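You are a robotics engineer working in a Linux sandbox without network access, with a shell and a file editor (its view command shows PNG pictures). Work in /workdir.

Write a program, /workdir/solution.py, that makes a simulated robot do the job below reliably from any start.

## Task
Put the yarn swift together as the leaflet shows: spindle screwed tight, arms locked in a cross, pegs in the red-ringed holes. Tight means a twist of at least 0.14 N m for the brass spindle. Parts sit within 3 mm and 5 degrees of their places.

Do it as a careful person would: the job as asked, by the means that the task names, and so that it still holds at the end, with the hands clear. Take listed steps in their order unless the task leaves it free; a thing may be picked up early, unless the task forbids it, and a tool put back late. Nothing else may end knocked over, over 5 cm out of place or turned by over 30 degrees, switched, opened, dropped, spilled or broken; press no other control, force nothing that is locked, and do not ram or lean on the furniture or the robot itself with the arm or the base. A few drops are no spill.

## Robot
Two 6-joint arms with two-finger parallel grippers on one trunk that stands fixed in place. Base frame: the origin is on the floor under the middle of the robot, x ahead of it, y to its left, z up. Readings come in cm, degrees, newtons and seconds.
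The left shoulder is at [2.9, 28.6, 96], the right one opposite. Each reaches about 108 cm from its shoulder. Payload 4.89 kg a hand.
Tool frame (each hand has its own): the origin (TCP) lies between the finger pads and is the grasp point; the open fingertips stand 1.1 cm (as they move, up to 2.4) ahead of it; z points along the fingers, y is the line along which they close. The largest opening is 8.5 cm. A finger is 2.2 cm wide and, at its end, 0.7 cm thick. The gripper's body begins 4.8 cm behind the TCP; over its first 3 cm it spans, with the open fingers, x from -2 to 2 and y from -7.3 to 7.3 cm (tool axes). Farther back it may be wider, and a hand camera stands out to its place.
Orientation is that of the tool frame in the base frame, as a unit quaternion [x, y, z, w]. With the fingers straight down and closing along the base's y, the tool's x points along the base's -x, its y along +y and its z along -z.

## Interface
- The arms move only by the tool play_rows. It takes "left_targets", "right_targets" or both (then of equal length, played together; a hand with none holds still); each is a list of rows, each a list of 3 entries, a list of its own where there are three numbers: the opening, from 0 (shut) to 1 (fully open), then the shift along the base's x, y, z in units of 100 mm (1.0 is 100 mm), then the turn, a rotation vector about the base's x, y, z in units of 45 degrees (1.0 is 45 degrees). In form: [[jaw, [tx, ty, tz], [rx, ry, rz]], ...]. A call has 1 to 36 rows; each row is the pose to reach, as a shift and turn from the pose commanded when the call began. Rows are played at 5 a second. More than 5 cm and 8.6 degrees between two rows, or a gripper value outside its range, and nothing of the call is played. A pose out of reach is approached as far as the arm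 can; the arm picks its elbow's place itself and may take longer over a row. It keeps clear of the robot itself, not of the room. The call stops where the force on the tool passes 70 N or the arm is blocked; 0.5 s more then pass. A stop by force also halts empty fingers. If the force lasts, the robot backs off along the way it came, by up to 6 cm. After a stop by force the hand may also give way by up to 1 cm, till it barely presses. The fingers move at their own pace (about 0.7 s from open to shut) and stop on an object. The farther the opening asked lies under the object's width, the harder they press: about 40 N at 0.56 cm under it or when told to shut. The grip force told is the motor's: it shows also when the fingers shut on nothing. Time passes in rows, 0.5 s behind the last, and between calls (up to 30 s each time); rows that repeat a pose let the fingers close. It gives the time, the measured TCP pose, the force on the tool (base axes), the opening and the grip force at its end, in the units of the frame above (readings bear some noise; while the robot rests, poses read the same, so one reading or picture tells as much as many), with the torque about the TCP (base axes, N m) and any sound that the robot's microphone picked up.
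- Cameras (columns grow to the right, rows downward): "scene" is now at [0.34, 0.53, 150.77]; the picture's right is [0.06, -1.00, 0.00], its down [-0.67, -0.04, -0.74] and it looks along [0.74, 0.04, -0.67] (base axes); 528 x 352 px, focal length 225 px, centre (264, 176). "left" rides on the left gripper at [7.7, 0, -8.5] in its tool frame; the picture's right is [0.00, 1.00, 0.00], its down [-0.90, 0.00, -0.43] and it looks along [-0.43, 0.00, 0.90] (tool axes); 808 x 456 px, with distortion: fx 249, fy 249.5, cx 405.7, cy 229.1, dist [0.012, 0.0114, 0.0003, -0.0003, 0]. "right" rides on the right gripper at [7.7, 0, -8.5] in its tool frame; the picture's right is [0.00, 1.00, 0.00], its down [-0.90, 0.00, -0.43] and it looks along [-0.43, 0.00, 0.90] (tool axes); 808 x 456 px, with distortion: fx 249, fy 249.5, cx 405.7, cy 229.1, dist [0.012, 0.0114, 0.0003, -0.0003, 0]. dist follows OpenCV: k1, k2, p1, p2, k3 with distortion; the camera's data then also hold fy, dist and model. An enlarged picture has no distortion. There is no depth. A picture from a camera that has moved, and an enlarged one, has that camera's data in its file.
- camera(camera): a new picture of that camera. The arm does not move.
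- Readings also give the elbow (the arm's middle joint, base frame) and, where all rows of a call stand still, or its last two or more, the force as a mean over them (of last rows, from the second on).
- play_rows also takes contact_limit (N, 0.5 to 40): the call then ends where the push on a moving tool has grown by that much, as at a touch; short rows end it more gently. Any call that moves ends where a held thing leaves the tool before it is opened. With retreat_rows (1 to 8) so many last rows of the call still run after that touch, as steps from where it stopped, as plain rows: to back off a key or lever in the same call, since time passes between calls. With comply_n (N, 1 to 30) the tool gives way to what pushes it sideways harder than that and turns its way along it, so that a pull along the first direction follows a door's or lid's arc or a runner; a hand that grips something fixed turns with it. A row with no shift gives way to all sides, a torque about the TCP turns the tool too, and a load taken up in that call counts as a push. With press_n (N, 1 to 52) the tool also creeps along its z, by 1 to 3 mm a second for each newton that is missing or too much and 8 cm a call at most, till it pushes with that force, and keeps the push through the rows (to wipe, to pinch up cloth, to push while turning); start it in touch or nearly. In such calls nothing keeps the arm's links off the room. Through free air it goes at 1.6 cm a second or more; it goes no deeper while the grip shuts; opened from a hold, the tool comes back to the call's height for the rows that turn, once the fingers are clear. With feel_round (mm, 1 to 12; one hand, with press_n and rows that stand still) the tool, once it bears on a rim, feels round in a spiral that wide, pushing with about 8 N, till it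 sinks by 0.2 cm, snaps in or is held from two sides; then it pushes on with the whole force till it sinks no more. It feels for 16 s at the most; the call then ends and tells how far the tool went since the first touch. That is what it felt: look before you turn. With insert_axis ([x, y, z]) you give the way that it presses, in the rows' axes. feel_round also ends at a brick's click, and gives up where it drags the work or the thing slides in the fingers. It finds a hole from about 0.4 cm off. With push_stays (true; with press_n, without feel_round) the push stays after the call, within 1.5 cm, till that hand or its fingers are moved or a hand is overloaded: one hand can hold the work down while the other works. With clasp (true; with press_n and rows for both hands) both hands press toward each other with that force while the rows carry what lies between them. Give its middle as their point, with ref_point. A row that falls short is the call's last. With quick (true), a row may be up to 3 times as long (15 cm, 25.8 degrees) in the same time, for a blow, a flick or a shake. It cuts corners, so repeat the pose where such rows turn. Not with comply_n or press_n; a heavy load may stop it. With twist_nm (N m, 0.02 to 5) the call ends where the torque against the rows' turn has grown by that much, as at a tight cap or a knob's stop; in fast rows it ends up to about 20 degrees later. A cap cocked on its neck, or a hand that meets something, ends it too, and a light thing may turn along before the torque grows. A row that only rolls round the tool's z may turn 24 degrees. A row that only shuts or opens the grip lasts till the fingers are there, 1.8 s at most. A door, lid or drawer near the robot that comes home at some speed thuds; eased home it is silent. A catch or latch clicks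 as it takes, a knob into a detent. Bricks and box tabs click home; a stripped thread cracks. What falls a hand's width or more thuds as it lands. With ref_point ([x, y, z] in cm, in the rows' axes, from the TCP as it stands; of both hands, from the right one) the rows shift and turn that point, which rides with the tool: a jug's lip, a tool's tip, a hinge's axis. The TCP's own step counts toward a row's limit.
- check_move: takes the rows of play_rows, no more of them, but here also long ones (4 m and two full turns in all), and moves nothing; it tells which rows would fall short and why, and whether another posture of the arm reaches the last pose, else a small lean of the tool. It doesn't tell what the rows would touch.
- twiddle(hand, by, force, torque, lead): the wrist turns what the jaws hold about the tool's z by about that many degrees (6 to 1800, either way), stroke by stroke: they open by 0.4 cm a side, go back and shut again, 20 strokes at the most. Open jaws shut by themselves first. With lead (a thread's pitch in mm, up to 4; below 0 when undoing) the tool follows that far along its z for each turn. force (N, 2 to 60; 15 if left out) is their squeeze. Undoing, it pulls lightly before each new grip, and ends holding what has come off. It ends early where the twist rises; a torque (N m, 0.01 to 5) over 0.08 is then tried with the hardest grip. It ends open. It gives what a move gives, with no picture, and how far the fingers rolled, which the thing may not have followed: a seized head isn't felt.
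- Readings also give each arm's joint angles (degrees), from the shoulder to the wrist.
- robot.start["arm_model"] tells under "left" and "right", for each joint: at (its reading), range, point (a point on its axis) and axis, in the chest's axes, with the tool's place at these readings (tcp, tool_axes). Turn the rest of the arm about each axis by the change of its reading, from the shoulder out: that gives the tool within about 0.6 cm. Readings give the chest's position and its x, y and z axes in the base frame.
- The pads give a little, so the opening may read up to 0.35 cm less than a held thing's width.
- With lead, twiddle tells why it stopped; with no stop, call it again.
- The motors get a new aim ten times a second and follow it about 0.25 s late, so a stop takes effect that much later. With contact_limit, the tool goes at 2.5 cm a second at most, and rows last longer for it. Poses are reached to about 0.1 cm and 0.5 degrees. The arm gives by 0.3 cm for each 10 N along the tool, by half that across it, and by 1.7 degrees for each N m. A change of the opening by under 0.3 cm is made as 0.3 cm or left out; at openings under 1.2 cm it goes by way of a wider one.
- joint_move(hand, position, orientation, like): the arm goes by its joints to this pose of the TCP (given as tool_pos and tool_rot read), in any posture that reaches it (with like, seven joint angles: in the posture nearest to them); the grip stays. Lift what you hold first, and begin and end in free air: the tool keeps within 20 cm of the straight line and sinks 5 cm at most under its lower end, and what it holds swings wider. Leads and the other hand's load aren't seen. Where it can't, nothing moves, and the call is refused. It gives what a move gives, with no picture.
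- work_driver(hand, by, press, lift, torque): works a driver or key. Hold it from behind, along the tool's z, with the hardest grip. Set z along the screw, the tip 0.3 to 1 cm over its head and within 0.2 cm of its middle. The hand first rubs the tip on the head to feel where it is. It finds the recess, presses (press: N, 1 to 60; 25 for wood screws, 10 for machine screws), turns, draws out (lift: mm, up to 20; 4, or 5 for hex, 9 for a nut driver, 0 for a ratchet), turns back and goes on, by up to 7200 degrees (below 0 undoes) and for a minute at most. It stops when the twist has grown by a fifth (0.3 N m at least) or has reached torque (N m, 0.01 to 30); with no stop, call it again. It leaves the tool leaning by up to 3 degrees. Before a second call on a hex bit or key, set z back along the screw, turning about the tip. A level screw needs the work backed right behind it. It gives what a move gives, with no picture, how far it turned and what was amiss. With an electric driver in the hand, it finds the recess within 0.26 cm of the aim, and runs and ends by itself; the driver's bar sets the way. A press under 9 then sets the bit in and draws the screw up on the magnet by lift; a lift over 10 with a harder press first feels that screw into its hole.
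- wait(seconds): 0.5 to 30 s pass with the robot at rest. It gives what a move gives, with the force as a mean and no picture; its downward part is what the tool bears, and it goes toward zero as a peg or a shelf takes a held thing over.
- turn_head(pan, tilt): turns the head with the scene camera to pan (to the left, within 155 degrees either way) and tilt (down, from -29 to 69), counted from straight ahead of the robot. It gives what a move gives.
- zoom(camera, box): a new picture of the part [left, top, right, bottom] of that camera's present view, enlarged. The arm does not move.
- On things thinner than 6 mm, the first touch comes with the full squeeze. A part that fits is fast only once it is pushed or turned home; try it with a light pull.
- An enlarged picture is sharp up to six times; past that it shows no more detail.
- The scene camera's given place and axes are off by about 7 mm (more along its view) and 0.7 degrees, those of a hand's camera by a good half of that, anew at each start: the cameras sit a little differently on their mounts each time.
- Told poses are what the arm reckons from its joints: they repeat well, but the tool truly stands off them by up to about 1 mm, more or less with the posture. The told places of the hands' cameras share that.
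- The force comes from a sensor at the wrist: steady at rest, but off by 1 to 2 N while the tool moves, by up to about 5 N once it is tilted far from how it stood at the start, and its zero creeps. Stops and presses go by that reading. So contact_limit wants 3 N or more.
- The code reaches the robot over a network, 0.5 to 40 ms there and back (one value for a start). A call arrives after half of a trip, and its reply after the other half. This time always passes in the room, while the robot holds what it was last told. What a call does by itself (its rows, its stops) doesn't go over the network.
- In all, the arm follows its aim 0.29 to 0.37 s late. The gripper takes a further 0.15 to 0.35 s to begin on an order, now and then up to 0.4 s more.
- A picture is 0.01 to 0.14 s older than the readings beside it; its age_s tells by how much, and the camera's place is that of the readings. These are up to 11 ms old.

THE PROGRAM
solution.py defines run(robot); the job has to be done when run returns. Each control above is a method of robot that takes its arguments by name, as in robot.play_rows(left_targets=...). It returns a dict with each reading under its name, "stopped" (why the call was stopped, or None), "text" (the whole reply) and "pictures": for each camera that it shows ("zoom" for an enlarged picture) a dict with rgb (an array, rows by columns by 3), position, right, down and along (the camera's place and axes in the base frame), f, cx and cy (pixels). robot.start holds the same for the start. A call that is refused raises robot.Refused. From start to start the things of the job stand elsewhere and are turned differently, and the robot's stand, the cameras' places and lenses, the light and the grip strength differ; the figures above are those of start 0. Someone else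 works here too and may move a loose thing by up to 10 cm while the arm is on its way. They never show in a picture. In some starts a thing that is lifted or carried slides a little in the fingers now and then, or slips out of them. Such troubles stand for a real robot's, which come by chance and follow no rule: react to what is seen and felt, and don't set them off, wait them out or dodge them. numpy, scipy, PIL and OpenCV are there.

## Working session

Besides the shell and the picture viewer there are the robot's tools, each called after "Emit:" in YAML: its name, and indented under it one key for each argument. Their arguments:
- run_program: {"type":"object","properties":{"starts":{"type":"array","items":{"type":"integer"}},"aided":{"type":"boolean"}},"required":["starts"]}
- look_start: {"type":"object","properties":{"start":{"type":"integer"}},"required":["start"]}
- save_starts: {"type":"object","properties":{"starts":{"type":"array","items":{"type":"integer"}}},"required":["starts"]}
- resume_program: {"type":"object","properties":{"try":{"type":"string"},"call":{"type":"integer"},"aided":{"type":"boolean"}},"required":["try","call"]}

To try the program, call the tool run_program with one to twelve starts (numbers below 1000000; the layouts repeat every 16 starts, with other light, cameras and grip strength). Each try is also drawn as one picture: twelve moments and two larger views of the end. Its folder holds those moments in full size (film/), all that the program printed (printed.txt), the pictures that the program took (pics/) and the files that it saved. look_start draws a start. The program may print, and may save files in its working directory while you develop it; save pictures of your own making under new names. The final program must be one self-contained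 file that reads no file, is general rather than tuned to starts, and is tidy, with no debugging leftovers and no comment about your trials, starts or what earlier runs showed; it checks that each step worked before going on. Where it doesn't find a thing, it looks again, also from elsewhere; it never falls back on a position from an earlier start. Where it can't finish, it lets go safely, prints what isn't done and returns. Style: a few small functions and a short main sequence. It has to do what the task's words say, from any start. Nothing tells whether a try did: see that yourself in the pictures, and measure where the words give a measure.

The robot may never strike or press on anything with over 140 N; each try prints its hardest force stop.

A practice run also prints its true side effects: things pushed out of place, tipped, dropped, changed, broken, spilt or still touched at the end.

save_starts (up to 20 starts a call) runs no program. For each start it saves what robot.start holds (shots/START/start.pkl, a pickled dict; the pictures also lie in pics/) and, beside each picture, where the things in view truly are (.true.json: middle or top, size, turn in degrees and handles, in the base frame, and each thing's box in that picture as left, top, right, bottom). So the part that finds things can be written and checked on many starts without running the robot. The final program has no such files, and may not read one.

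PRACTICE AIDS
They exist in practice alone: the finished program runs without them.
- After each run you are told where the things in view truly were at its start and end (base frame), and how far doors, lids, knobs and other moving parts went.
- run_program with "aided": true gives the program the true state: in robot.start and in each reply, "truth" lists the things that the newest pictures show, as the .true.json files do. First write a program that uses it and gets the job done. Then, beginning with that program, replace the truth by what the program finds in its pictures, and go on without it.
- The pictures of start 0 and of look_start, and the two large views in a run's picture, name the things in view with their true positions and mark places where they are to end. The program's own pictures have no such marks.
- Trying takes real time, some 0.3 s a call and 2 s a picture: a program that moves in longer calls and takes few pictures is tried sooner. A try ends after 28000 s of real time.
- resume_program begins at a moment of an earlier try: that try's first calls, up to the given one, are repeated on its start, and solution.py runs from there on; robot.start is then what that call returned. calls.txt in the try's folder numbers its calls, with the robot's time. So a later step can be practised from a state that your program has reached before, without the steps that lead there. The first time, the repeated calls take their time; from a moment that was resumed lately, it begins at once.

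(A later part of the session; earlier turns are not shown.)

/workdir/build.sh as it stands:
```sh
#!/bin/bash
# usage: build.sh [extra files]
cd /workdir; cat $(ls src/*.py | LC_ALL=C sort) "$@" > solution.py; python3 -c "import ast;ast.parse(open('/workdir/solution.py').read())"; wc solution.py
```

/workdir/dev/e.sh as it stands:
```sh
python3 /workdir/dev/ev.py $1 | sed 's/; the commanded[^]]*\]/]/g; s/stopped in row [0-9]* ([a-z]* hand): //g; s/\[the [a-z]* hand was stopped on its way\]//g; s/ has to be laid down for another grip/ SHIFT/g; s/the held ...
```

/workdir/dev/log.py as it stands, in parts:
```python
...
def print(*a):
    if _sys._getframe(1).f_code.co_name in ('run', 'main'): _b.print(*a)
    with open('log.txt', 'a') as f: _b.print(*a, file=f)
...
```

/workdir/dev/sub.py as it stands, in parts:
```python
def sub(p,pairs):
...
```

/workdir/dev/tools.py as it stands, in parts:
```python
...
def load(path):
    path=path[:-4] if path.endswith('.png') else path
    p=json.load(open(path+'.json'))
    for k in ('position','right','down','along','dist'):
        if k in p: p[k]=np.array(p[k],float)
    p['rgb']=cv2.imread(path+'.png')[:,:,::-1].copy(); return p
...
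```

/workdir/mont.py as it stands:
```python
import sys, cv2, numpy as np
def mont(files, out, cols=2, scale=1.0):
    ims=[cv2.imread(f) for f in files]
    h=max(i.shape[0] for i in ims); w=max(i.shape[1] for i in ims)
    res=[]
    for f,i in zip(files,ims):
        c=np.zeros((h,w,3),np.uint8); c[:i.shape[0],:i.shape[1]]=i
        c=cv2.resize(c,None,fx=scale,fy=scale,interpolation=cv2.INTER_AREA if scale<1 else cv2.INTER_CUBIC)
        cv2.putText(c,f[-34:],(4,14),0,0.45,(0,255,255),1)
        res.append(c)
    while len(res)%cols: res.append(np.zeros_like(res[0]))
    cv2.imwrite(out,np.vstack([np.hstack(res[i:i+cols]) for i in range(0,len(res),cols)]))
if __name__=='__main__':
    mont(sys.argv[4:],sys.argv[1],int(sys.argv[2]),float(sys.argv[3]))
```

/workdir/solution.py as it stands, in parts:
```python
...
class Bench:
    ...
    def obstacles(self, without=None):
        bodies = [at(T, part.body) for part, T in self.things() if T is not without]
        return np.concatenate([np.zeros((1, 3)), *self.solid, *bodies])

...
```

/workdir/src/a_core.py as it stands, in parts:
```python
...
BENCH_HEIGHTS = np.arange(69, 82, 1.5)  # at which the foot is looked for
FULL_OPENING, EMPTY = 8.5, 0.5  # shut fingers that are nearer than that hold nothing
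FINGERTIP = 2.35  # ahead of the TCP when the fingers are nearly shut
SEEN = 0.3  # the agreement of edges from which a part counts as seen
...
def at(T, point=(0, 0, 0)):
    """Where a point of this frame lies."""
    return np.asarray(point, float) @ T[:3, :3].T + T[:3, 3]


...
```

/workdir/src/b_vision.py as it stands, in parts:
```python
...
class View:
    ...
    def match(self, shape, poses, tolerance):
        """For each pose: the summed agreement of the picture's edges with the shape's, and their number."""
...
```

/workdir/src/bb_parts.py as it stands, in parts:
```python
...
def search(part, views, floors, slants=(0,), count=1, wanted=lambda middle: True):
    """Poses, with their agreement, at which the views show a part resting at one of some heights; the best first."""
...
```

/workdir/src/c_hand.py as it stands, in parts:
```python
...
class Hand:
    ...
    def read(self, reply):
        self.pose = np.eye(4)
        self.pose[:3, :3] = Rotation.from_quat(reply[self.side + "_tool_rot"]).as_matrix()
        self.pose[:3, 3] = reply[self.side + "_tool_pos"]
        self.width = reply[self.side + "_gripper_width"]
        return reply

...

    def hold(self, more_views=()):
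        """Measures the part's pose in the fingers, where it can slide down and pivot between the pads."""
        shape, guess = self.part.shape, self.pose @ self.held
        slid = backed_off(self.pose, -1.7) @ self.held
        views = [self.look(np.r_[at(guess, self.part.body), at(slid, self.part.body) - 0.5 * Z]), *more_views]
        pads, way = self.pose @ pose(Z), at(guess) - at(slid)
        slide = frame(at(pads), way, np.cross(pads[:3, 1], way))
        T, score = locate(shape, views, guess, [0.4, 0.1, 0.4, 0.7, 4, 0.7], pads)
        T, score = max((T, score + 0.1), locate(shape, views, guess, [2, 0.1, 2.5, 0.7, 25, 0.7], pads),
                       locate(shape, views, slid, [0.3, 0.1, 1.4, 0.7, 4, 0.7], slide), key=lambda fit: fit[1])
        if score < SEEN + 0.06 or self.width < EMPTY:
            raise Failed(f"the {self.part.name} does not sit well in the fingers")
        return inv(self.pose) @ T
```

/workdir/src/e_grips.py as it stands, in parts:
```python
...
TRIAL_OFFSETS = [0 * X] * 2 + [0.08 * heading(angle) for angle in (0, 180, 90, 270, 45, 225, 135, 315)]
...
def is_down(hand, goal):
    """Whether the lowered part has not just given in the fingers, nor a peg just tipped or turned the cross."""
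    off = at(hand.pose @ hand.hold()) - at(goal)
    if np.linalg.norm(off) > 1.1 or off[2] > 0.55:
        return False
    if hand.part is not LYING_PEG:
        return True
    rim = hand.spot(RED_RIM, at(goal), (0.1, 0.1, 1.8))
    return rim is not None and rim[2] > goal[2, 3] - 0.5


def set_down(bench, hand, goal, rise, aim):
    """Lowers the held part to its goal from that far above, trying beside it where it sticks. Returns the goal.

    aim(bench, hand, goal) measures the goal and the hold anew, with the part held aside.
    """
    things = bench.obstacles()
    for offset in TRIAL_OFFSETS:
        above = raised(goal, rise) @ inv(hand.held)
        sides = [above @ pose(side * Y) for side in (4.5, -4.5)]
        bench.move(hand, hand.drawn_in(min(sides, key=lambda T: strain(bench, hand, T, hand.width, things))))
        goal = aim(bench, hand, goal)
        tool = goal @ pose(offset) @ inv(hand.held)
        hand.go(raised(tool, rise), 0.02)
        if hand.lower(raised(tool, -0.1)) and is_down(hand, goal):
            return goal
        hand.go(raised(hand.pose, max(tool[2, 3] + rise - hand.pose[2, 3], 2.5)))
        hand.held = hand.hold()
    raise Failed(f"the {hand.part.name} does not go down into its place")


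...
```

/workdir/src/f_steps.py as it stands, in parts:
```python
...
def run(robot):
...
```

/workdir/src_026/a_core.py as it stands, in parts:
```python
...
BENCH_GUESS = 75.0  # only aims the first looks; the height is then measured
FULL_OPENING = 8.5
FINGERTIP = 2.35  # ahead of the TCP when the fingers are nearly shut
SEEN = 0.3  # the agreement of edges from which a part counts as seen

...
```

```bash
cd /workdir && cat > dev/tails.py <<'E'
import glob,re,collections,sys
D=collections.defaultdict(list)
for f in sorted(glob.glob('/workdir/runs/'+sys.argv[1]+'*/log.txt')):
    L=open(f).read().split('\n'); run=f.split('/')[3]; i=0
    while i<len(L):
        m=re.match(r'  #(\d+) t\S+ (\S+) (\S+) score ([-\d.]+)',L[i])
        if m:
            who,name,s=m.group(2),m.group(3),float(m.group(4))
            if who=='hold':
                ss=[float(re.search(r'score ([-\d.]+)',L[i+k]).group(1)) for k in range(3)]
                s=max(ss[0]+0.1,ss[1],ss[2]); i+=2
            D[who,name].append((round(s,2),run[:3]+'_'+run[9:]+'#'+m.group(1)))
        i+=1
for k,v in sorted(D.items()):
    v.sort(); print(k,len(v),'med',v[len(v)//2][0],[f'{s} {r}' for s,r in v if s>0.2][:5], 'n<=.2:',sum(s<=0.2 for s,_ in v))
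E
python3 dev/tails.py '02[6-8]'
```

```text
('aim_at_pin', 'PALE') 43 med 0.65 ['0.59 026_51#52', '0.6 026_48#52', '0.6 026_53#59', '0.61 026_57#52', '0.62 027_67#52'] n<=.2: 0
('aim_at_pin', 'RING') 35 med 0.5 ['0.31 026_51#39', '0.41 027_67#39', '0.43 026_43#39', '0.45 027_66#44', '0.45 028_84#39'] n<=.2: 0
('aim_at_pin', 'SPINDLE') 34 med 0.48 ['0.45 026_53#26', '0.45 027_73#26', '0.45 028_63#26', '0.45 028_77#26', '0.46 027_65#26'] n<=.2: 0
('aim_at_ring', 'RED_RING') 135 med 0.73 ['0.24 027_69#123', '0.39 026_53#115', '0.41 028_89#108', '0.42 026_57#108', '0.45 028_79#108'] n<=.2: 0
('follow_foot', 'PALE') 13 med 0.47 ['0.44 026_43#115', '0.46 026_43#139', '0.46 026_43#147', '0.46 026_43#151', '0.47 026_43#119'] n<=.2: 0
('hold', 'DARK') 122 med 0.66 ['0.55 027_69#61', '0.57 026_43#56', '0.57 026_51#49', '0.57 026_53#53', '0.58 027_67#49'] n<=.2: 0
('hold', 'LYING_PEG') 406 med 0.64 ['0.51 028_89#82', '0.53 026_51#67', '0.53 026_57#82', '0.54 026_41#87', '0.55 027_71#109'] n<=.2: 0
('hold', 'PALE') 104 med 0.68 ['0.43 028_91#40', '0.46 027_75#40', '0.47 026_49#42', '0.48 026_57#40', '0.48 027_67#40'] n<=.2: 0
('hold', 'RING') 102 med 0.66 ['0.47 026_49#29', '0.47 027_75#27', '0.47 028_84#27', '0.48 026_50#32', '0.48 026_54#27'] n<=.2: 0
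('hold', 'SPINDLE') 148 med 0.58 ['0.29 027_72#3', '0.32 026_50#3', '0.34 026_40#3', '0.34 027_66#3', '0.4 028_88#3'] n<=.2: 0
('inspect', 'DARK') 70 med 0.7 ['0.59 027_69#71', '0.6 026_41#61', '0.61 026_48#56', '0.61 027_66#61', '0.61 027_68#56'] n<=.2: 0
('inspect', 'PALE') 68 med 0.69 ['0.59 027_73#43', '0.6 026_40#48', '0.6 026_53#43', '0.6 028_78#43', '0.61 026_54#43'] n<=.2: 0
('inspect', 'PEG') 301 med 0.75 ['0.58 027_66#76', '0.64 028_78#92', '0.65 026_60#121', '0.65 027_64#86', '0.65 027_70#86'] n<=.2: 0
('inspect', 'RING') 68 med 0.71 ['0.42 027_64#30', '0.42 027_69#38', '0.42 027_71#30', '0.44 026_60#35', '0.45 027_66#35'] n<=.2: 0
('inspect', 'SPINDLE') 136 med 0.52 ['0.22 026_63#11', '0.47 027_64#17', '0.47 028_74#17', '0.47 028_76#22', '0.47 028_77#17'] n<=.2: 19
('spot', 'BOSS') 34 med 0.7 ['0.68 027_69#20', '0.69 026_40#17', '0.69 026_48#12', '0.69 026_60#17', '0.69 027_75#12'] n<=.2: 0
('spot', 'RED_RIM') 135 med 0.55 ['0.46 027_65#70', '0.49 026_49#87', '0.49 026_53#77', '0.49 027_68#85', '0.5 026_41#75'] n<=.2: 0
('spot', 'RED_RING') 135 med 0.79 ['0.76 026_49#64', '0.77 027_67#77', '0.77 028_91#114', '0.77 028_91#69', '0.78 026_40#112'] n<=.2: 0
('take', 'DARK') 36 med 0.73 ['0.68 026_51#45', '0.7 026_43#52', '0.71 027_64#45', '0.71 027_69#53', '0.71 027_70#45'] n<=.2: 0
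('take', 'PALE') 34 med 0.71 ['0.66 027_67#32', '0.68 026_49#34', '0.7 028_77#32', '0.7 028_91#32', '0.71 026_40#37'] n<=.2: 0
('take', 'PEG') 136 med 0.68 ['0.57 027_64#58', '0.59 027_69#88', '0.59 028_79#58', '0.63 026_48#73', '0.63 027_73#73'] n<=.2: 0
('take', 'RING') 34 med 0.72 ['0.68 026_48#19', '0.68 027_66#24', '0.68 027_68#19', '0.69 027_71#19', '0.7 026_40#24'] n<=.2: 0
('take', 'SPINDLE') 48 med 0.52 ['0.45 026_50#2', '0.46 027_66#2', '0.46 028_88#2', '0.47 026_40#2', '0.47 026_60#2'] n<=.2: 2
```

```bash
cd /workdir && grep -h "#3[0-9] \|#4[0-3] " runs/028_start91/log.txt | cut -c1-150; python3 mont.py /tmp/m.png 3 0.6 runs/028_start91/fit040.jpg runs/027_start75/fit040.jpg runs/026_start49/fit042.jpg runs/027_start75/fit027.jpg runs/027_start64/fit030.jpg runs/028_start89/fit082.jpg
```

```text
  #30 t495.7 inspect RING score 0.50 at [86.49  7.92 80.13] moved [-0.02 -0.08  0.01] turned [0.13 0.21 1.31] pics [46, 47]
  #31 t513.6 inspect PALE score 0.71 at [94.54 40.33 75.89] moved [ 0.    0.   -0.04] turned [0.01 0.54 0.12] pics [48, 49]
  #32 t521.2 take PALE score 0.70 at [94.54 40.35 75.9 ] moved [0.   0.02 0.01] turned [-0.    0.    0.04] pics [50]
  #33 t531.2 hold PALE score 0.61 at [94.59 40.3  78.37] moved [-0.09  0.03  0.07] turned [0.02 0.13 0.01] pics [51]
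  #34 t531.2 hold PALE score 0.61 at [94.59 40.3  78.36] moved [-0.09  0.03  0.08] turned [0.02 0.24 0.01] pics [51]
  #35 t531.2 hold PALE score 0.61 at [94.59 40.31 78.35] moved [0.09 0.03 1.62] turned [ 0.    0.31 -0.01] pics [51]
  #36 t546.0 hold PALE score 0.54 at [81.96  7.92 85.28] moved [-0.   -0.03  0.  ] turned [ 0.12  0.1  -0.03] pics [52]
  #37 t546.0 hold PALE score 0.54 at [81.96  7.92 85.28] moved [-0.   -0.03  0.  ] turned [ 0.12  0.15 -0.03] pics [52]
  #38 t546.0 hold PALE score 0.54 at [81.96  7.92 85.28] moved [ 0.   -0.03  1.69] turned [-0.15  0.26  0.03] pics [52]
  #39 t546.0 aim_at_pin RING score 0.55 at [86.46  7.99 79.96] moved [-0.03  0.07 -0.01] turned [0. 0. 0.] pics [53]
  #40 t555.0 hold PALE score 0.33 at [86.5   7.97 81.26] moved [-0.    0.    0.04] turned [0.02 0.04 0.09] pics [54]
  #41 t555.0 hold PALE score 0.34 at [86.39  7.58 82.15] moved [-0.4  -0.1  -0.85] turned [  0.06 -12.1   -0.13] pics [54]
  #42 t555.0 hold PALE score 0.33 at [86.5   7.98 81.24] moved [-0.    0.    1.63] turned [-0.    0.37 -0.1 ] pics [54]
  #43 t569.1 inspect PALE score 0.64 at [86.44  7.98 81.3 ] moved [-0.02 -0.01  0.03] turned [-0.04  0.16  0.13] pics [55, 56]
```

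View /tmp/m.png

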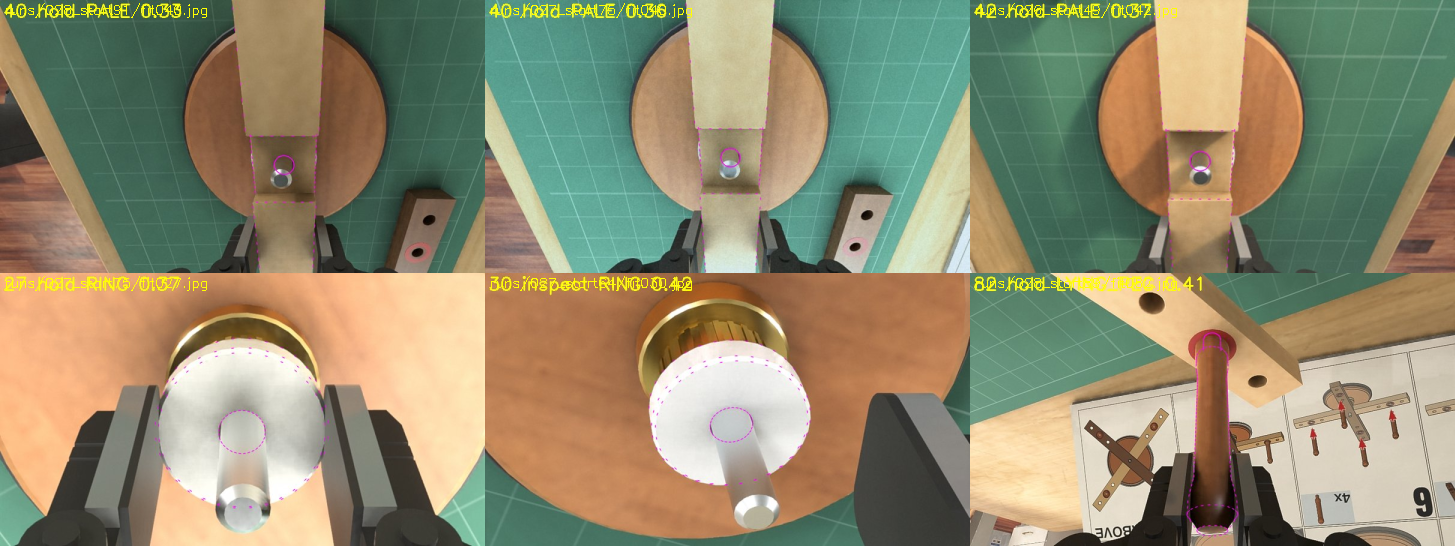

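```bash
cd /workdir && python3 - <<'E'
import sys; sys.path.insert(0,'/workdir/dev')
from sub import sub
sub('c_hand.py',[
('def hold(self, more_views=()):','def hold(self, more_views=(), least=1.2 * SEEN):'),
('if score < SEEN + 0.06 or self.width < EMPTY:','if score < least or self.width < EMPTY:'),
])
sub('e_grips.py',[
('''    off = at(hand.pose @ hand.hold()) - at(goal)
''','''    off = at(hand.pose @ hand.hold(least=SEEN)) - at(goal)
'''),
('''    things = bench.obstacles()
    for offset in TRIAL_OFFSETS:
''','''    things, aside = bench.obstacles(), 4 + hand.part.body[:, 1].max()
    for offset in TRIAL_OFFSETS:
'''),
('for side in (4.5, -4.5)]','for side in (aside, -aside)]'),
])
sub('a_core.py',[
('''FULL_OPENING, EMPTY = 8.5, 0.5  # shut fingers that are nearer than that hold nothing
''','''FULL_OPENING = 8.5
EMPTY = 0.5  # the opening under which shut fingers hold nothing
''')])
E
./build.sh; sed -n '/^def is_down/,/^def let_go/p' solution.py
```

```text
 1228  7860 60268 solution.py
def is_down(hand, goal):
    """Whether the lowered part has not just given in the fingers, nor a peg just tipped or turned the cross."""
    off = at(hand.pose @ hand.hold(least=SEEN)) - at(goal)
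    if np.linalg.norm(off) > 1.1 or off[2] > 0.55:
        return False
    if hand.part is not LYING_PEG:
        return True
    rim = hand.spot(RED_RIM, at(goal), (0.1, 0.1, 1.8))
    return rim is not None and rim[2] > goal[2, 3] - 0.5


def set_down(bench, hand, goal, rise, aim):
    """Lowers the held part to its goal from that far above, trying beside it where it sticks. Returns the goal.

    aim(bench, hand, goal) measures the goal and the hold anew, with the part held aside.
    """
    things, aside = bench.obstacles(), 4 + hand.part.body[:, 1].max()
    for offset in TRIAL_OFFSETS:
        above = raised(goal, rise) @ inv(hand.held)
        sides = [above @ pose(side * Y) for side in (aside, -aside)]
        bench.move(hand, hand.drawn_in(min(sides, key=lambda T: strain(bench, hand, T, hand.width, things))))
        goal = aim(bench, hand, goal)
        tool = goal @ pose(offset) @ inv(hand.held)
        hand.go(raised(tool, rise), 0.02)
        if hand.lower(raised(tool, -0.1)) and is_down(hand, goal):
            return goal
        hand.go(raised(hand.pose, max(tool[2, 3] + rise - hand.pose[2, 3], 2.5)))
        hand.held = hand.hold()
    raise Failed(f"the {hand.part.name} does not go down into its place")


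def let_go(hand):
```

Emit:
run_program:
  starts: [108,109,110,111,112,113,114,115,116,117,121,123]

```text
start 108: the program ran to its end; ended at 1055 s after 399 calls; force stops 0; side effects: none; picture: runs/030_start108/film.png
truly, at the start (base frame, cm): bearing ring middle [77.5, -18.5, 76.3], turned -90.0 degrees; pale swift arm middle [94.6, 44.3, 76.0], turned -90.0 degrees; dark swift arm middle [92.7, -9.5, 76.0], turned -92.0 degrees; yarn peg middle [76.5, 48.0, 80.3], turned -90.0 degrees; yarn peg middle [76.5, 43.2, 80.3], turned -90.0 degrees; yarn peg middle [76.5, 38.4, 80.3], turned -90.0 degrees; yarn peg middle [76.5, 33.6, 80.3], turned -90.0 degrees; brass spindle middle [80.5, 2.2, 76.5], turned -127.0 degrees
truly, at the end (base frame, cm): bearing ring middle [81.5, 13.0, 80.1], turned 150.0 degrees; pale swift arm middle [81.5, 13.0, 81.4], turned -169.0 degrees; dark swift arm middle [81.5, 13.0, 81.4], turned -80.0 degrees; yarn peg middle [79.2, 25.3, 85.8], turned -158.0 degrees; yarn peg middle [69.2, 10.7, 85.8], turned -127.0 degrees; yarn peg middle [83.7, 0.8, 85.8], turned 178.0 degrees; yarn peg middle [93.8, 15.4, 85.8], turned -37.0 degrees; brass spindle middle [81.5, 13.0, 80.4], turned 4.0 degrees
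Trouble: the spindle has to be laid down for another grip

start 109: the program ran to its end; ended at 963 s after 358 calls; force stops 0; side effects: none; picture: runs/030_start109/film.png
truly, at the start (base frame, cm): bearing ring middle [77.5, -18.5, 76.3], turned -90.0 degrees; pale swift arm middle [89.3, 42.4, 76.0], turned -86.0 degrees; dark swift arm middle [92.7, -9.5, 76.0], turned -92.0 degrees; yarn peg middle [76.5, 48.0, 80.3], turned -90.0 degrees; yarn peg middle [76.5, 43.2, 80.3], turned -90.0 degrees; yarn peg middle [76.5, 38.4, 80.3], turned -90.0 degrees; yarn peg middle [76.5, 33.6, 80.3], turned -90.0 degrees; brass spindle middle [87.1, -8.0, 76.5], turned -140.0 degrees; swift foot middle [81.5, 13.0, 76.6], turned -90.0 degrees; yarn swift project board middle [81.5, 13.0, 75.4], turned -90.0 degrees
truly, at the end (base frame, cm): pale swift arm middle [81.5, 13.0, 81.4], turned -170.0 degrees; dark swift arm middle [81.5, 13.0, 81.4], turned -80.0 degrees; yarn peg middle [79.3, 25.3, 85.8], turned -159.0 degrees; yarn peg middle [69.2, 10.8, 85.8], turned -128.0 degrees; yarn peg middle [83.8, 0.7, 85.8], turned 178.0 degrees; yarn peg middle [93.8, 15.3, 85.8], turned -39.0 degrees; brass spindle middle [81.5, 13.0, 80.4], turned 45.0 degrees

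start 110: the program ran to its end; ended at 971 s after 373 calls; force stops 0; side effects: none; picture: runs/030_start110/film.png
truly, at the start (base frame, cm): bearing ring middle [77.5, -28.5, 76.3], turned -90.0 degrees; pale swift arm middle [83.3, 30.2, 76.0], turned 88.0 degrees; dark swift arm middle [92.7, -19.5, 76.0], turned -92.0 degrees; yarn peg middle [76.5, 38.0, 80.3], turned -90.0 degrees; yarn peg middle [76.5, 33.2, 80.3], turned -90.0 degrees; yarn peg middle [76.5, 28.4, 80.3], turned -90.0 degrees; yarn peg middle [76.5, 23.6, 80.3], turned -90.0 degrees; brass spindle middle [78.8, -8.1, 76.5], turned 60.0 degrees; swift foot middle [81.5, 3.0, 76.6], turned -90.0 degrees; yarn swift project board middle [81.5, 3.0, 75.4], turned -90.0 degrees
truly, at the end (base frame, cm): bearing ring middle [81.5, 3.0, 80.1], turned -92.0 degrees; pale swift arm middle [81.5, 3.0, 81.4], turned -90.0 degrees; dark swift arm middle [81.5, 3.0, 81.4], turned 180.0 degrees; yarn peg middle [81.6, 15.6, 85.8], turned -108.0 degrees; yarn peg middle [81.4, -9.5, 85.8], turned 165.0 degrees; yarn peg middle [69.0, 3.1, 85.8], turned -109.0 degrees; yarn peg middle [94.0, 2.9, 85.8], turned 172.0 degrees; brass spindle middle [81.5, 3.0, 80.4], turned 47.0 degrees

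start 111: the program ran to its end; ended at 938 s after 361 calls; force stops 0; side effects: none; picture: runs/030_start111/film.png
truly, at the start (base frame, cm): bearing ring middle [77.5, -28.5, 76.3], turned -90.0 degrees; pale swift arm middle [90.3, 34.1, 76.0], turned -64.0 degrees; dark swift arm middle [87.4, -26.6, 76.0], turned -87.0 degrees; yarn peg middle [76.5, 38.0, 80.3], turned -90.0 degrees; yarn peg middle [76.5, 33.2, 80.3], turned -90.0 degrees; yarn peg middle [76.5, 28.4, 80.3], turned -90.0 degrees; yarn peg middle [76.5, 23.6, 80.3], turned -90.0 degrees; brass spindle middle [73.9, -21.8, 76.5], turned 11.0 degrees; swift foot middle [81.5, 3.0, 76.6], turned -90.0 degrees; yarn swift project board middle [81.5, 3.0, 75.4], turned -90.0 degrees
truly, at the end (base frame, cm): bearing ring middle [81.5, 3.0, 80.1], turned -91.0 degrees; pale swift arm middle [81.5, 3.0, 81.4], turned 19.0 degrees; dark swift arm middle [81.5, 3.0, 81.4], turned -70.0 degrees; yarn peg middle [77.3, 14.7, 85.8], turned -112.0 degrees; yarn peg middle [93.3, 7.1, 85.8], turned 168.0 degrees; yarn peg middle [69.7, -1.2, 85.8], turned -119.0 degrees; yarn peg middle [85.7, -8.8, 85.8], turned -137.0 degrees; brass spindle middle [81.5, 3.0, 80.4], turned 40.0 degrees

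start 112: the program ran to its end; ended at 1032 s after 382 calls; force stops 0; side effects: none; picture: runs/030_start112/film.png
truly, at the start (base frame, cm): bearing ring middle [77.5, -28.5, 76.3], turned -90.0 degrees; pale swift arm middle [96.9, 12.9, 76.0], turned -85.0 degrees; dark swift arm middle [94.5, -27.2, 76.0], turned 77.0 degrees; yarn peg middle [76.5, 38.0, 80.3], turned -90.0 degrees; yarn peg middle [76.5, 33.2, 80.3], turned -90.0 degrees; yarn peg middle [76.5, 28.4, 80.3], turned -90.0 degrees; yarn peg middle [76.5, 23.6, 80.3], turned -90.0 degrees; brass spindle middle [83.4, -23.3, 76.5], turned -53.0 degrees; swift foot middle [81.5, 3.0, 76.6], turned -90.0 degrees; yarn swift project board middle [81.5, 3.0, 75.4], turned -90.0 degrees
truly, at the end (base frame, cm): bearing ring middle [81.5, 3.1, 80.1], turned -55.0 degrees; pale swift arm middle [81.5, 3.0, 81.4], turned -153.0 degrees; dark swift arm middle [81.5, 3.0, 81.4], turned 116.0 degrees; yarn peg middle [70.3, -2.6, 85.8], turned -106.0 degrees; yarn peg middle [92.6, 8.7, 85.8], turned 173.0 degrees; yarn peg middle [76.0, 14.2, 85.8], turned -105.0 degrees; yarn peg middle [87.0, -8.2, 85.8], turned -140.0 degrees; brass spindle middle [81.5, 3.0, 80.4], turned -57.0 degrees
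Trouble: the spindle is no longer where it was

start 113: the program ran to its end; ended at 977 s after 371 calls; force stops 0; side effects: none; picture: runs/030_start113/film.png
truly, at the start (base frame, cm): bearing ring middle [77.5, -38.5, 76.3], turned -90.0 degrees; pale swift arm middle [92.7, 15.5, 76.0], turned -88.0 degrees; dark swift arm middle [89.9, -34.4, 76.0], turned 90.0 degrees; yarn peg middle [76.5, 28.0, 80.3], turned -90.0 degrees; yarn peg middle [76.5, 23.2, 80.3], turned -90.0 degrees; yarn peg middle [76.5, 18.4, 80.3], turned -90.0 degrees; yarn peg middle [76.5, 13.6, 80.3], turned -90.0 degrees; brass spindle middle [73.6, -19.1, 76.5], turned 28.0 degrees
truly, at the end (base frame, cm): bearing ring middle [81.5, -7.0, 80.1], turned -92.0 degrees; pale swift arm middle [81.5, -7.0, 81.4], turned -90.0 degrees; dark swift arm middle [81.5, -7.0, 81.4], turned 180.0 degrees; yarn peg middle [81.5, 5.5, 85.8], turned -47.0 degrees; yarn peg middle [69.0, -6.9, 85.8], turned -122.0 degrees; yarn peg middle [81.5, -19.5, 85.8], turned -154.0 degrees; yarn peg middle [94.0, -7.0, 85.8], turned -137.0 degrees; brass spindle middle [81.5, -7.0, 80.4], turned 34.0 degrees

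start 114: the program ran to its end; ended at 1021 s after 389 calls; force stops 0; side effects: none; picture: runs/030_start114/film.png
truly, at the start (base frame, cm): bearing ring middle [77.5, -23.5, 76.3], turned -90.0 degrees; pale swift arm middle [92.7, 30.5, 76.0], turned -88.0 degrees; dark swift arm middle [92.7, -14.5, 76.0], turned -92.0 degrees; yarn peg middle [76.5, 43.0, 80.3], turned -90.0 degrees; yarn peg middle [76.5, 38.2, 80.3], turned -90.0 degrees; yarn peg middle [76.5, 33.4, 80.3], turned -90.0 degrees; yarn peg middle [76.5, 28.6, 80.3], turned -90.0 degrees; brass spindle middle [78.6, -18.2, 76.7], turned -114.0 degrees
truly, at the end (base frame, cm): bearing ring middle [81.5, 8.0, 80.1], turned -47.0 degrees; pale swift arm middle [81.5, 8.0, 81.4], turned -160.0 degrees; dark swift arm middle [81.5, 8.0, 81.4], turned -70.0 degrees; yarn peg middle [77.2, 19.7, 85.8], turned -163.0 degrees; yarn peg middle [69.7, 3.7, 85.8], turned -118.0 degrees; yarn peg middle [85.8, -3.7, 85.8], turned -172.0 degrees; yarn peg middle [93.3, 12.3, 85.8], turned -165.0 degrees; brass spindle middle [81.5, 8.0, 80.4], turned 61.0 degrees
Trouble: the spindle has to be laid down for another grip

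start 115: the program ran to its end; ended at 1003 s after 385 calls; force stops 0; side effects: none; picture: runs/030_start115/film.png
truly, at the start (base frame, cm): bearing ring middle [77.5, -33.5, 76.3], turned -90.0 degrees; pale swift arm middle [97.4, 28.6, 76.0], turned -173.0 degrees; dark swift arm middle [91.1, -29.5, 76.0], turned 78.0 degrees; yarn peg middle [76.5, 33.0, 80.3], turned -90.0 degrees; yarn peg middle [76.5, 28.2, 80.3], turned -90.0 degrees; yarn peg middle [76.5, 23.4, 80.3], turned -90.0 degrees; yarn peg middle [76.5, 18.6, 80.3], turned -90.0 degrees; brass spindle middle [80.6, -16.7, 76.5], turned -37.0 degrees
truly, at the end (base frame, cm): bearing ring middle [81.5, -2.0, 80.1], turned -75.0 degrees; pale swift arm middle [81.5, -2.0, 81.4], turned -170.0 degrees; dark swift arm middle [81.5, -2.0, 81.4], turned 100.0 degrees; yarn peg middle [83.6, -14.2, 85.8], turned -66.0 degrees; yarn peg middle [79.3, 10.3, 85.8], turned -37.0 degrees; yarn peg middle [69.2, -4.2, 85.8], turned -114.0 degrees; yarn peg middle [93.8, 0.2, 85.8], turned -137.0 degrees; brass spindle middle [81.5, -2.0, 80.4], turned 34.0 degrees
Trouble: the spindle is no longer where it was

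start 116: the program ran to its end; ended at 1048 s after 400 calls; force stops 0; side effects: none; picture: runs/030_start116/film.png
truly, at the start (base frame, cm): bearing ring middle [77.5, -23.5, 76.3], turned -90.0 degrees; pale swift arm middle [90.5, 40.4, 76.0], turned 112.0 degrees; dark swift arm middle [92.7, -14.5, 76.0], turned -92.0 degrees; yarn peg middle [76.5, 43.0, 80.3], turned -90.0 degrees; yarn peg middle [76.5, 38.2, 80.3], turned -90.0 degrees; yarn peg middle [76.5, 33.4, 80.3], turned -90.0 degrees; yarn peg middle [76.5, 28.6, 80.3], turned -90.0 degrees; brass spindle middle [81.8, -15.4, 76.5], turned -124.0 degrees; swift foot middle [81.5, 8.0, 76.6], turned -90.0 degrees; yarn swift project board middle [81.5, 8.0, 75.4], turned -90.0 degrees
truly, at the end (base frame, cm): bearing ring middle [81.5, 8.0, 80.1], turned -48.0 degrees; pale swift arm middle [81.5, 8.0, 81.4], turned -160.0 degrees; dark swift arm middle [81.5, 8.0, 81.4], turned -70.0 degrees; yarn peg middle [69.8, 3.7, 85.8], turned -132.0 degrees; yarn peg middle [77.2, 19.8, 85.8], turned -163.0 degrees; yarn peg middle [85.7, -3.7, 85.8], turned -179.0 degrees; yarn peg middle [93.2, 12.4, 85.8], turned -163.0 degrees; brass spindle middle [81.5, 8.0, 80.4], turned -26.0 degrees
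Trouble: the right hand was stopped

start 117: the program ran to its end; ended at 1627 s after 624 calls; force stops 0; side effects: none; picture: runs/030_start117/film.png
truly, at the start (base frame, cm): bearing ring middle [77.5, -28.5, 76.3], turned -90.0 degrees; pale swift arm middle [90.4, 30.9, 76.0], turned 101.0 degrees; dark swift arm middle [92.7, -19.5, 76.0], turned -92.0 degrees; yarn peg middle [76.5, 38.0, 80.3], turned -90.0 degrees; yarn peg middle [76.5, 33.2, 80.3], turned -90.0 degrees; yarn peg middle [76.5, 28.4, 80.3], turned -90.0 degrees; yarn peg middle [76.5, 23.6, 80.3], turned -90.0 degrees; brass spindle middle [85.3, -25.0, 76.5], turned 48.0 degrees; swift foot middle [81.5, 3.0, 76.6], turned -90.0 degrees; yarn swift project board middle [81.5, 3.0, 75.4], turned -90.0 degrees
truly, at the end (base frame, cm): bearing ring middle [81.5, 2.9, 80.1], turned -130.0 degrees; pale swift arm middle [81.5, 3.0, 81.4], turned -159.0 degrees; dark swift arm middle [81.5, 3.0, 81.4], turned -69.0 degrees; yarn peg middle [93.2, 7.4, 85.8], turned -56.0 degrees; yarn peg middle [69.8, -1.3, 85.8], turned 171.0 degrees; yarn peg middle [77.0, 14.7, 85.8], turned -115.0 degrees; yarn peg middle [85.9, -8.7, 85.8], turned -134.0 degrees; brass spindle middle [81.5, 3.0, 80.4], turned 48.0 degrees
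Trouble: the bearing ring slipped out
Trouble: the bearing ring slipped out
Trouble: the bearing ring slipped out
Trouble: the bearing ring has to be laid down for another grip
Trouble: the bearing ring slipped out
Trouble: the pale arm slipped out

start 121: the program ran to its end; ended at 1054 s after 396 calls; force stops 0; side effects: none; picture: runs/030_start121/film.png
truly, at the start (base frame, cm): bearing ring middle [82.5, -33.5, 76.3], turned -90.0 degrees; pale swift arm middle [94.7, 29.8, 76.0], turned -112.0 degrees; dark swift arm middle [97.7, -24.5, 76.0], turned -92.0 degrees; yarn peg middle [81.5, 33.0, 80.3], turned -90.0 degrees; yarn peg middle [81.5, 28.2, 80.3], turned -90.0 degrees; yarn peg middle [81.5, 23.4, 80.3], turned -90.0 degrees; yarn peg middle [81.5, 18.6, 80.3], turned -90.0 degrees; brass spindle middle [77.6, -24.7, 76.5], turned -47.0 degrees
truly, at the end (base frame, cm): bearing ring middle [86.4, -2.0, 80.1], turned -62.0 degrees; pale swift arm middle [86.4, -2.0, 81.4], turned 20.0 degrees; dark swift arm middle [86.5, -2.0, 81.4], turned -70.0 degrees; yarn peg middle [98.3, 2.2, 85.8], turned -43.0 degrees; yarn peg middle [74.6, -6.2, 85.8], turned -119.0 degrees; yarn peg middle [90.7, -13.8, 85.8], turned -148.0 degrees; yarn peg middle [82.2, 9.8, 85.8], turned -29.0 degrees; brass spindle middle [86.5, -2.0, 80.4], turned -33.0 degrees
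Trouble: the spindle has to be laid down for another grip

start 123: the program ran to its end; ended at 929 s after 359 calls; force stops 0; side effects: none; picture: runs/030_start123/film.png
truly, at the start (base frame, cm): bearing ring middle [82.5, -23.5, 76.3], turned -90.0 degrees; pale swift arm middle [94.6, 40.3, 76.0], turned -71.0 degrees; dark swift arm middle [97.7, -14.5, 76.0], turned -92.0 degrees; yarn peg middle [81.5, 43.0, 80.3], turned -90.0 degrees; yarn peg middle [81.5, 38.2, 80.3], turned -90.0 degrees; yarn peg middle [81.5, 33.4, 80.3], turned -90.0 degrees; yarn peg middle [81.5, 28.6, 80.3], turned -90.0 degrees; brass spindle middle [88.7, -3.3, 76.5], turned -3.0 degrees; swift foot middle [86.5, 8.0, 76.6], turned -90.0 degrees; yarn swift project board middle [86.5, 8.0, 75.4], turned -90.0 degrees
truly, at the end (base frame, cm): bearing ring middle [86.5, 8.0, 80.1], turned 165.0 degrees; pale swift arm middle [86.5, 8.0, 81.4], turned -89.0 degrees; dark swift arm middle [86.5, 8.0, 81.4], turned -180.0 degrees; yarn peg middle [74.0, 7.9, 85.8], turned -119.0 degrees; yarn peg middle [86.4, 20.5, 85.8], turned -169.0 degrees; yarn peg middle [86.6, -4.5, 85.8], turned 179.0 degrees; yarn peg middle [99.0, 8.1, 85.8], turned -166.0 degrees; brass spindle middle [86.5, 8.0, 80.4], turned 54.0 degrees
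```

```bash
cd /workdir; cmp solution.py runs/030_start116/solution.py && echo same; python3 - <<'E'
import glob,json
for s in (116,117):
    d=f'/workdir/runs/030_start{s}'
    print(s); print(open(d+'/printed.txt').read())
    out=[]
    for f in sorted(glob.glob(d+'/pics/*zoom.json')):
        j=json.load(open(f)); out.append(f.split('/')[-1][:3]+str([round(v) for v in j['position']]).replace(' ',''))
    print(' '.join(out[19:62 if s==116 else 19]))
E
sed -n 52,112p runs/030_start116/calls.txt | tr '\n' ';'
```

```text
same
116
Trouble: the right hand was stopped

052[72,-6,95] 056[71,42,107] 059[71,24,107] 061[73,6,107] 065[71,-42,107] 067[71,-24,107] 070[73,-6,107] 073[69,-13,94] 075[70,-21,94] 080[85,-9,93] 087[85,-9,90] 091[70,-14,86] 104[71,42,107] 107[71,24,107] 109[73,6,107] 114[71,-42,107] 116[71,-24,108] 118[73,-6,107] 121[70,-11,94] 123[72,-18,94] 127[87,-6,93] 134[87,-6,90] 138[76,-16,84] 152[90,5,95] 153[90,5,95] 157[86,2,92] 166[70,15,100] 168[68,8,100] 183[70,15,100] 185[68,8,100] 189[65,-21,93] 191[65,-28,93] 195[70,-24,92] 201[70,-24,89] 205[72,7,95] 206[72,7,95] 211[76,3,91] 218[68,6,97] 220[71,-1,97] 224[77,42,93] 226[78,35,93] 230[89,43,91] 236[89,43,89]
117
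Trouble: the bearing ring slipped out
Trouble: the bearing ring slipped out
Trouble: the bearing ring slipped out
Trouble: the bearing ring has to be laid down for another grip
Trouble: the bearing ring slipped out
Trouble: the pale arm slipped out


52 133.4 s zoom;53 135.9 s play_rows;54 135.9 s zoom;55 138.4 s play_rows;56 138.4 s zoom;57 170.9 s play_rows;58 170.9 s zoom;59 172.8 s play_rows;60 172.8 s zoom;61 175.5 s play_rows;62 181.6 s play_rows;63 182.8 s play_rows;64 182.8 s zoom;65 184.4 s play_rows;66 185.7 s play_rows;67 189.1 s play_rows;68 191.0 s play_rows;69 192.6 s play_rows;70 192.7 s zoom;71 194.8 s play_rows;72 200.7 s play_rows;73 202.1 s play_rows;74 202.1 s zoom;75 209.7 s play_rows;76 212.0 s play_rows;77 213.5 s play_rows;78 215.1 s play_rows;79 216.7 s play_rows;80 219.0 s play_rows;81 220.4 s play_rows;82 222.3 s play_rows;83 228.6 s play_rows;84 232.4 s play_rows;85 232.4 s zoom;86 234.9 s play_rows;87 234.9 s zoom;88 237.4 s play_rows;89 237.4 s zoom;90 239.9 s play_rows;91 245.4 s play_rows;92 249.3 s play_rows;93 249.3 s zoom;94 251.8 s play_rows;95 251.8 s zoom;96 254.3 s play_rows;97 254.3 s zoom;98 286.7 s play_rows;99 286.8 s zoom;100 288.6 s play_rows;101 288.7 s zoom;102 291.5 s play_rows;103 297.6 s play_rows;104 298.9 s play_rows;105 298.9 s zoom;106 300.4 s play_rows;107 301.7 s play_rows;108 305.3 s play_rows;109 307.4 s play_rows;110 309.1 s play_rows;111 309.1 s zoom;112 311.2 s play_rows;
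```

View /workdir/runs/030_start117/film.png

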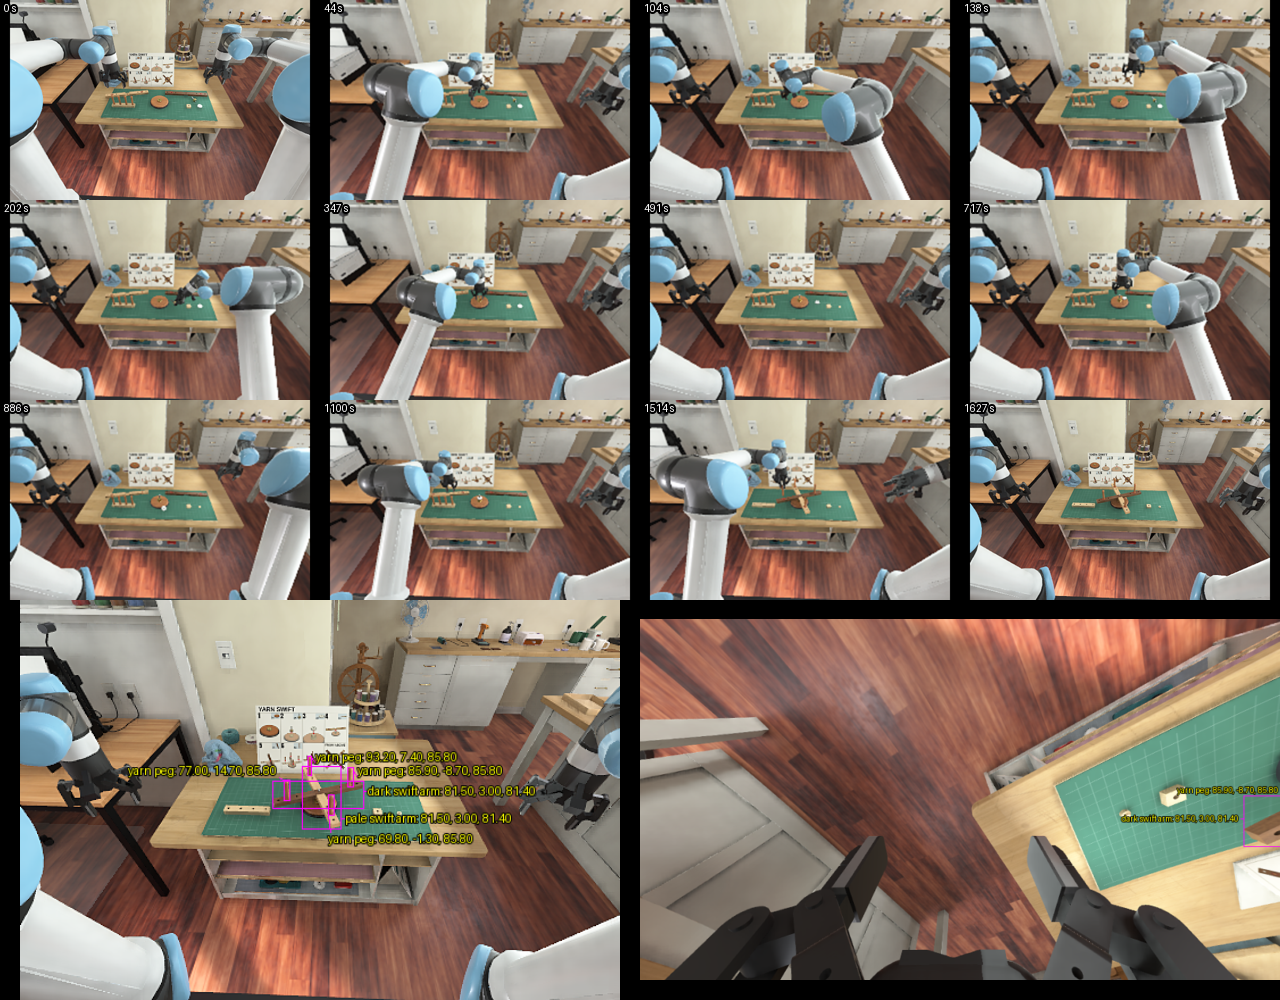

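```bash
cd /workdir && cp solution.py /tmp/sol_before.py && ./build.sh && cmp solution.py /tmp/sol_before.py && echo same && wc -l solution.py && ls runs/030_start116 && cat runs/030_start116/printed.txt && sed -n 60,85p runs/030_start116/calls.txt | cut -c1-260
```

```text
 1228  7860 60268 solution.py
same
1228 solution.py
calls.txt
film
film.png
pics
printed.txt
solution.py
Trouble: the right hand was stopped
60 172.8 s zoom
61 175.5 s play_rows
62 181.6 s play_rows
63 182.8 s play_rows
64 182.8 s zoom
65 184.4 s play_rows
66 185.7 s play_rows
67 189.1 s play_rows
68 191.0 s play_rows
69 192.6 s play_rows
70 192.7 s zoom
71 194.8 s play_rows
72 200.7 s play_rows
73 202.1 s play_rows
74 202.1 s zoom
75 209.7 s play_rows
76 212.0 s play_rows
77 213.5 s play_rows
78 215.1 s play_rows
79 216.7 s play_rows
80 219.0 s play_rows
81 220.4 s play_rows
82 222.3 s play_rows
83 228.6 s play_rows
84 232.4 s play_rows
85 232.4 s zoom
```

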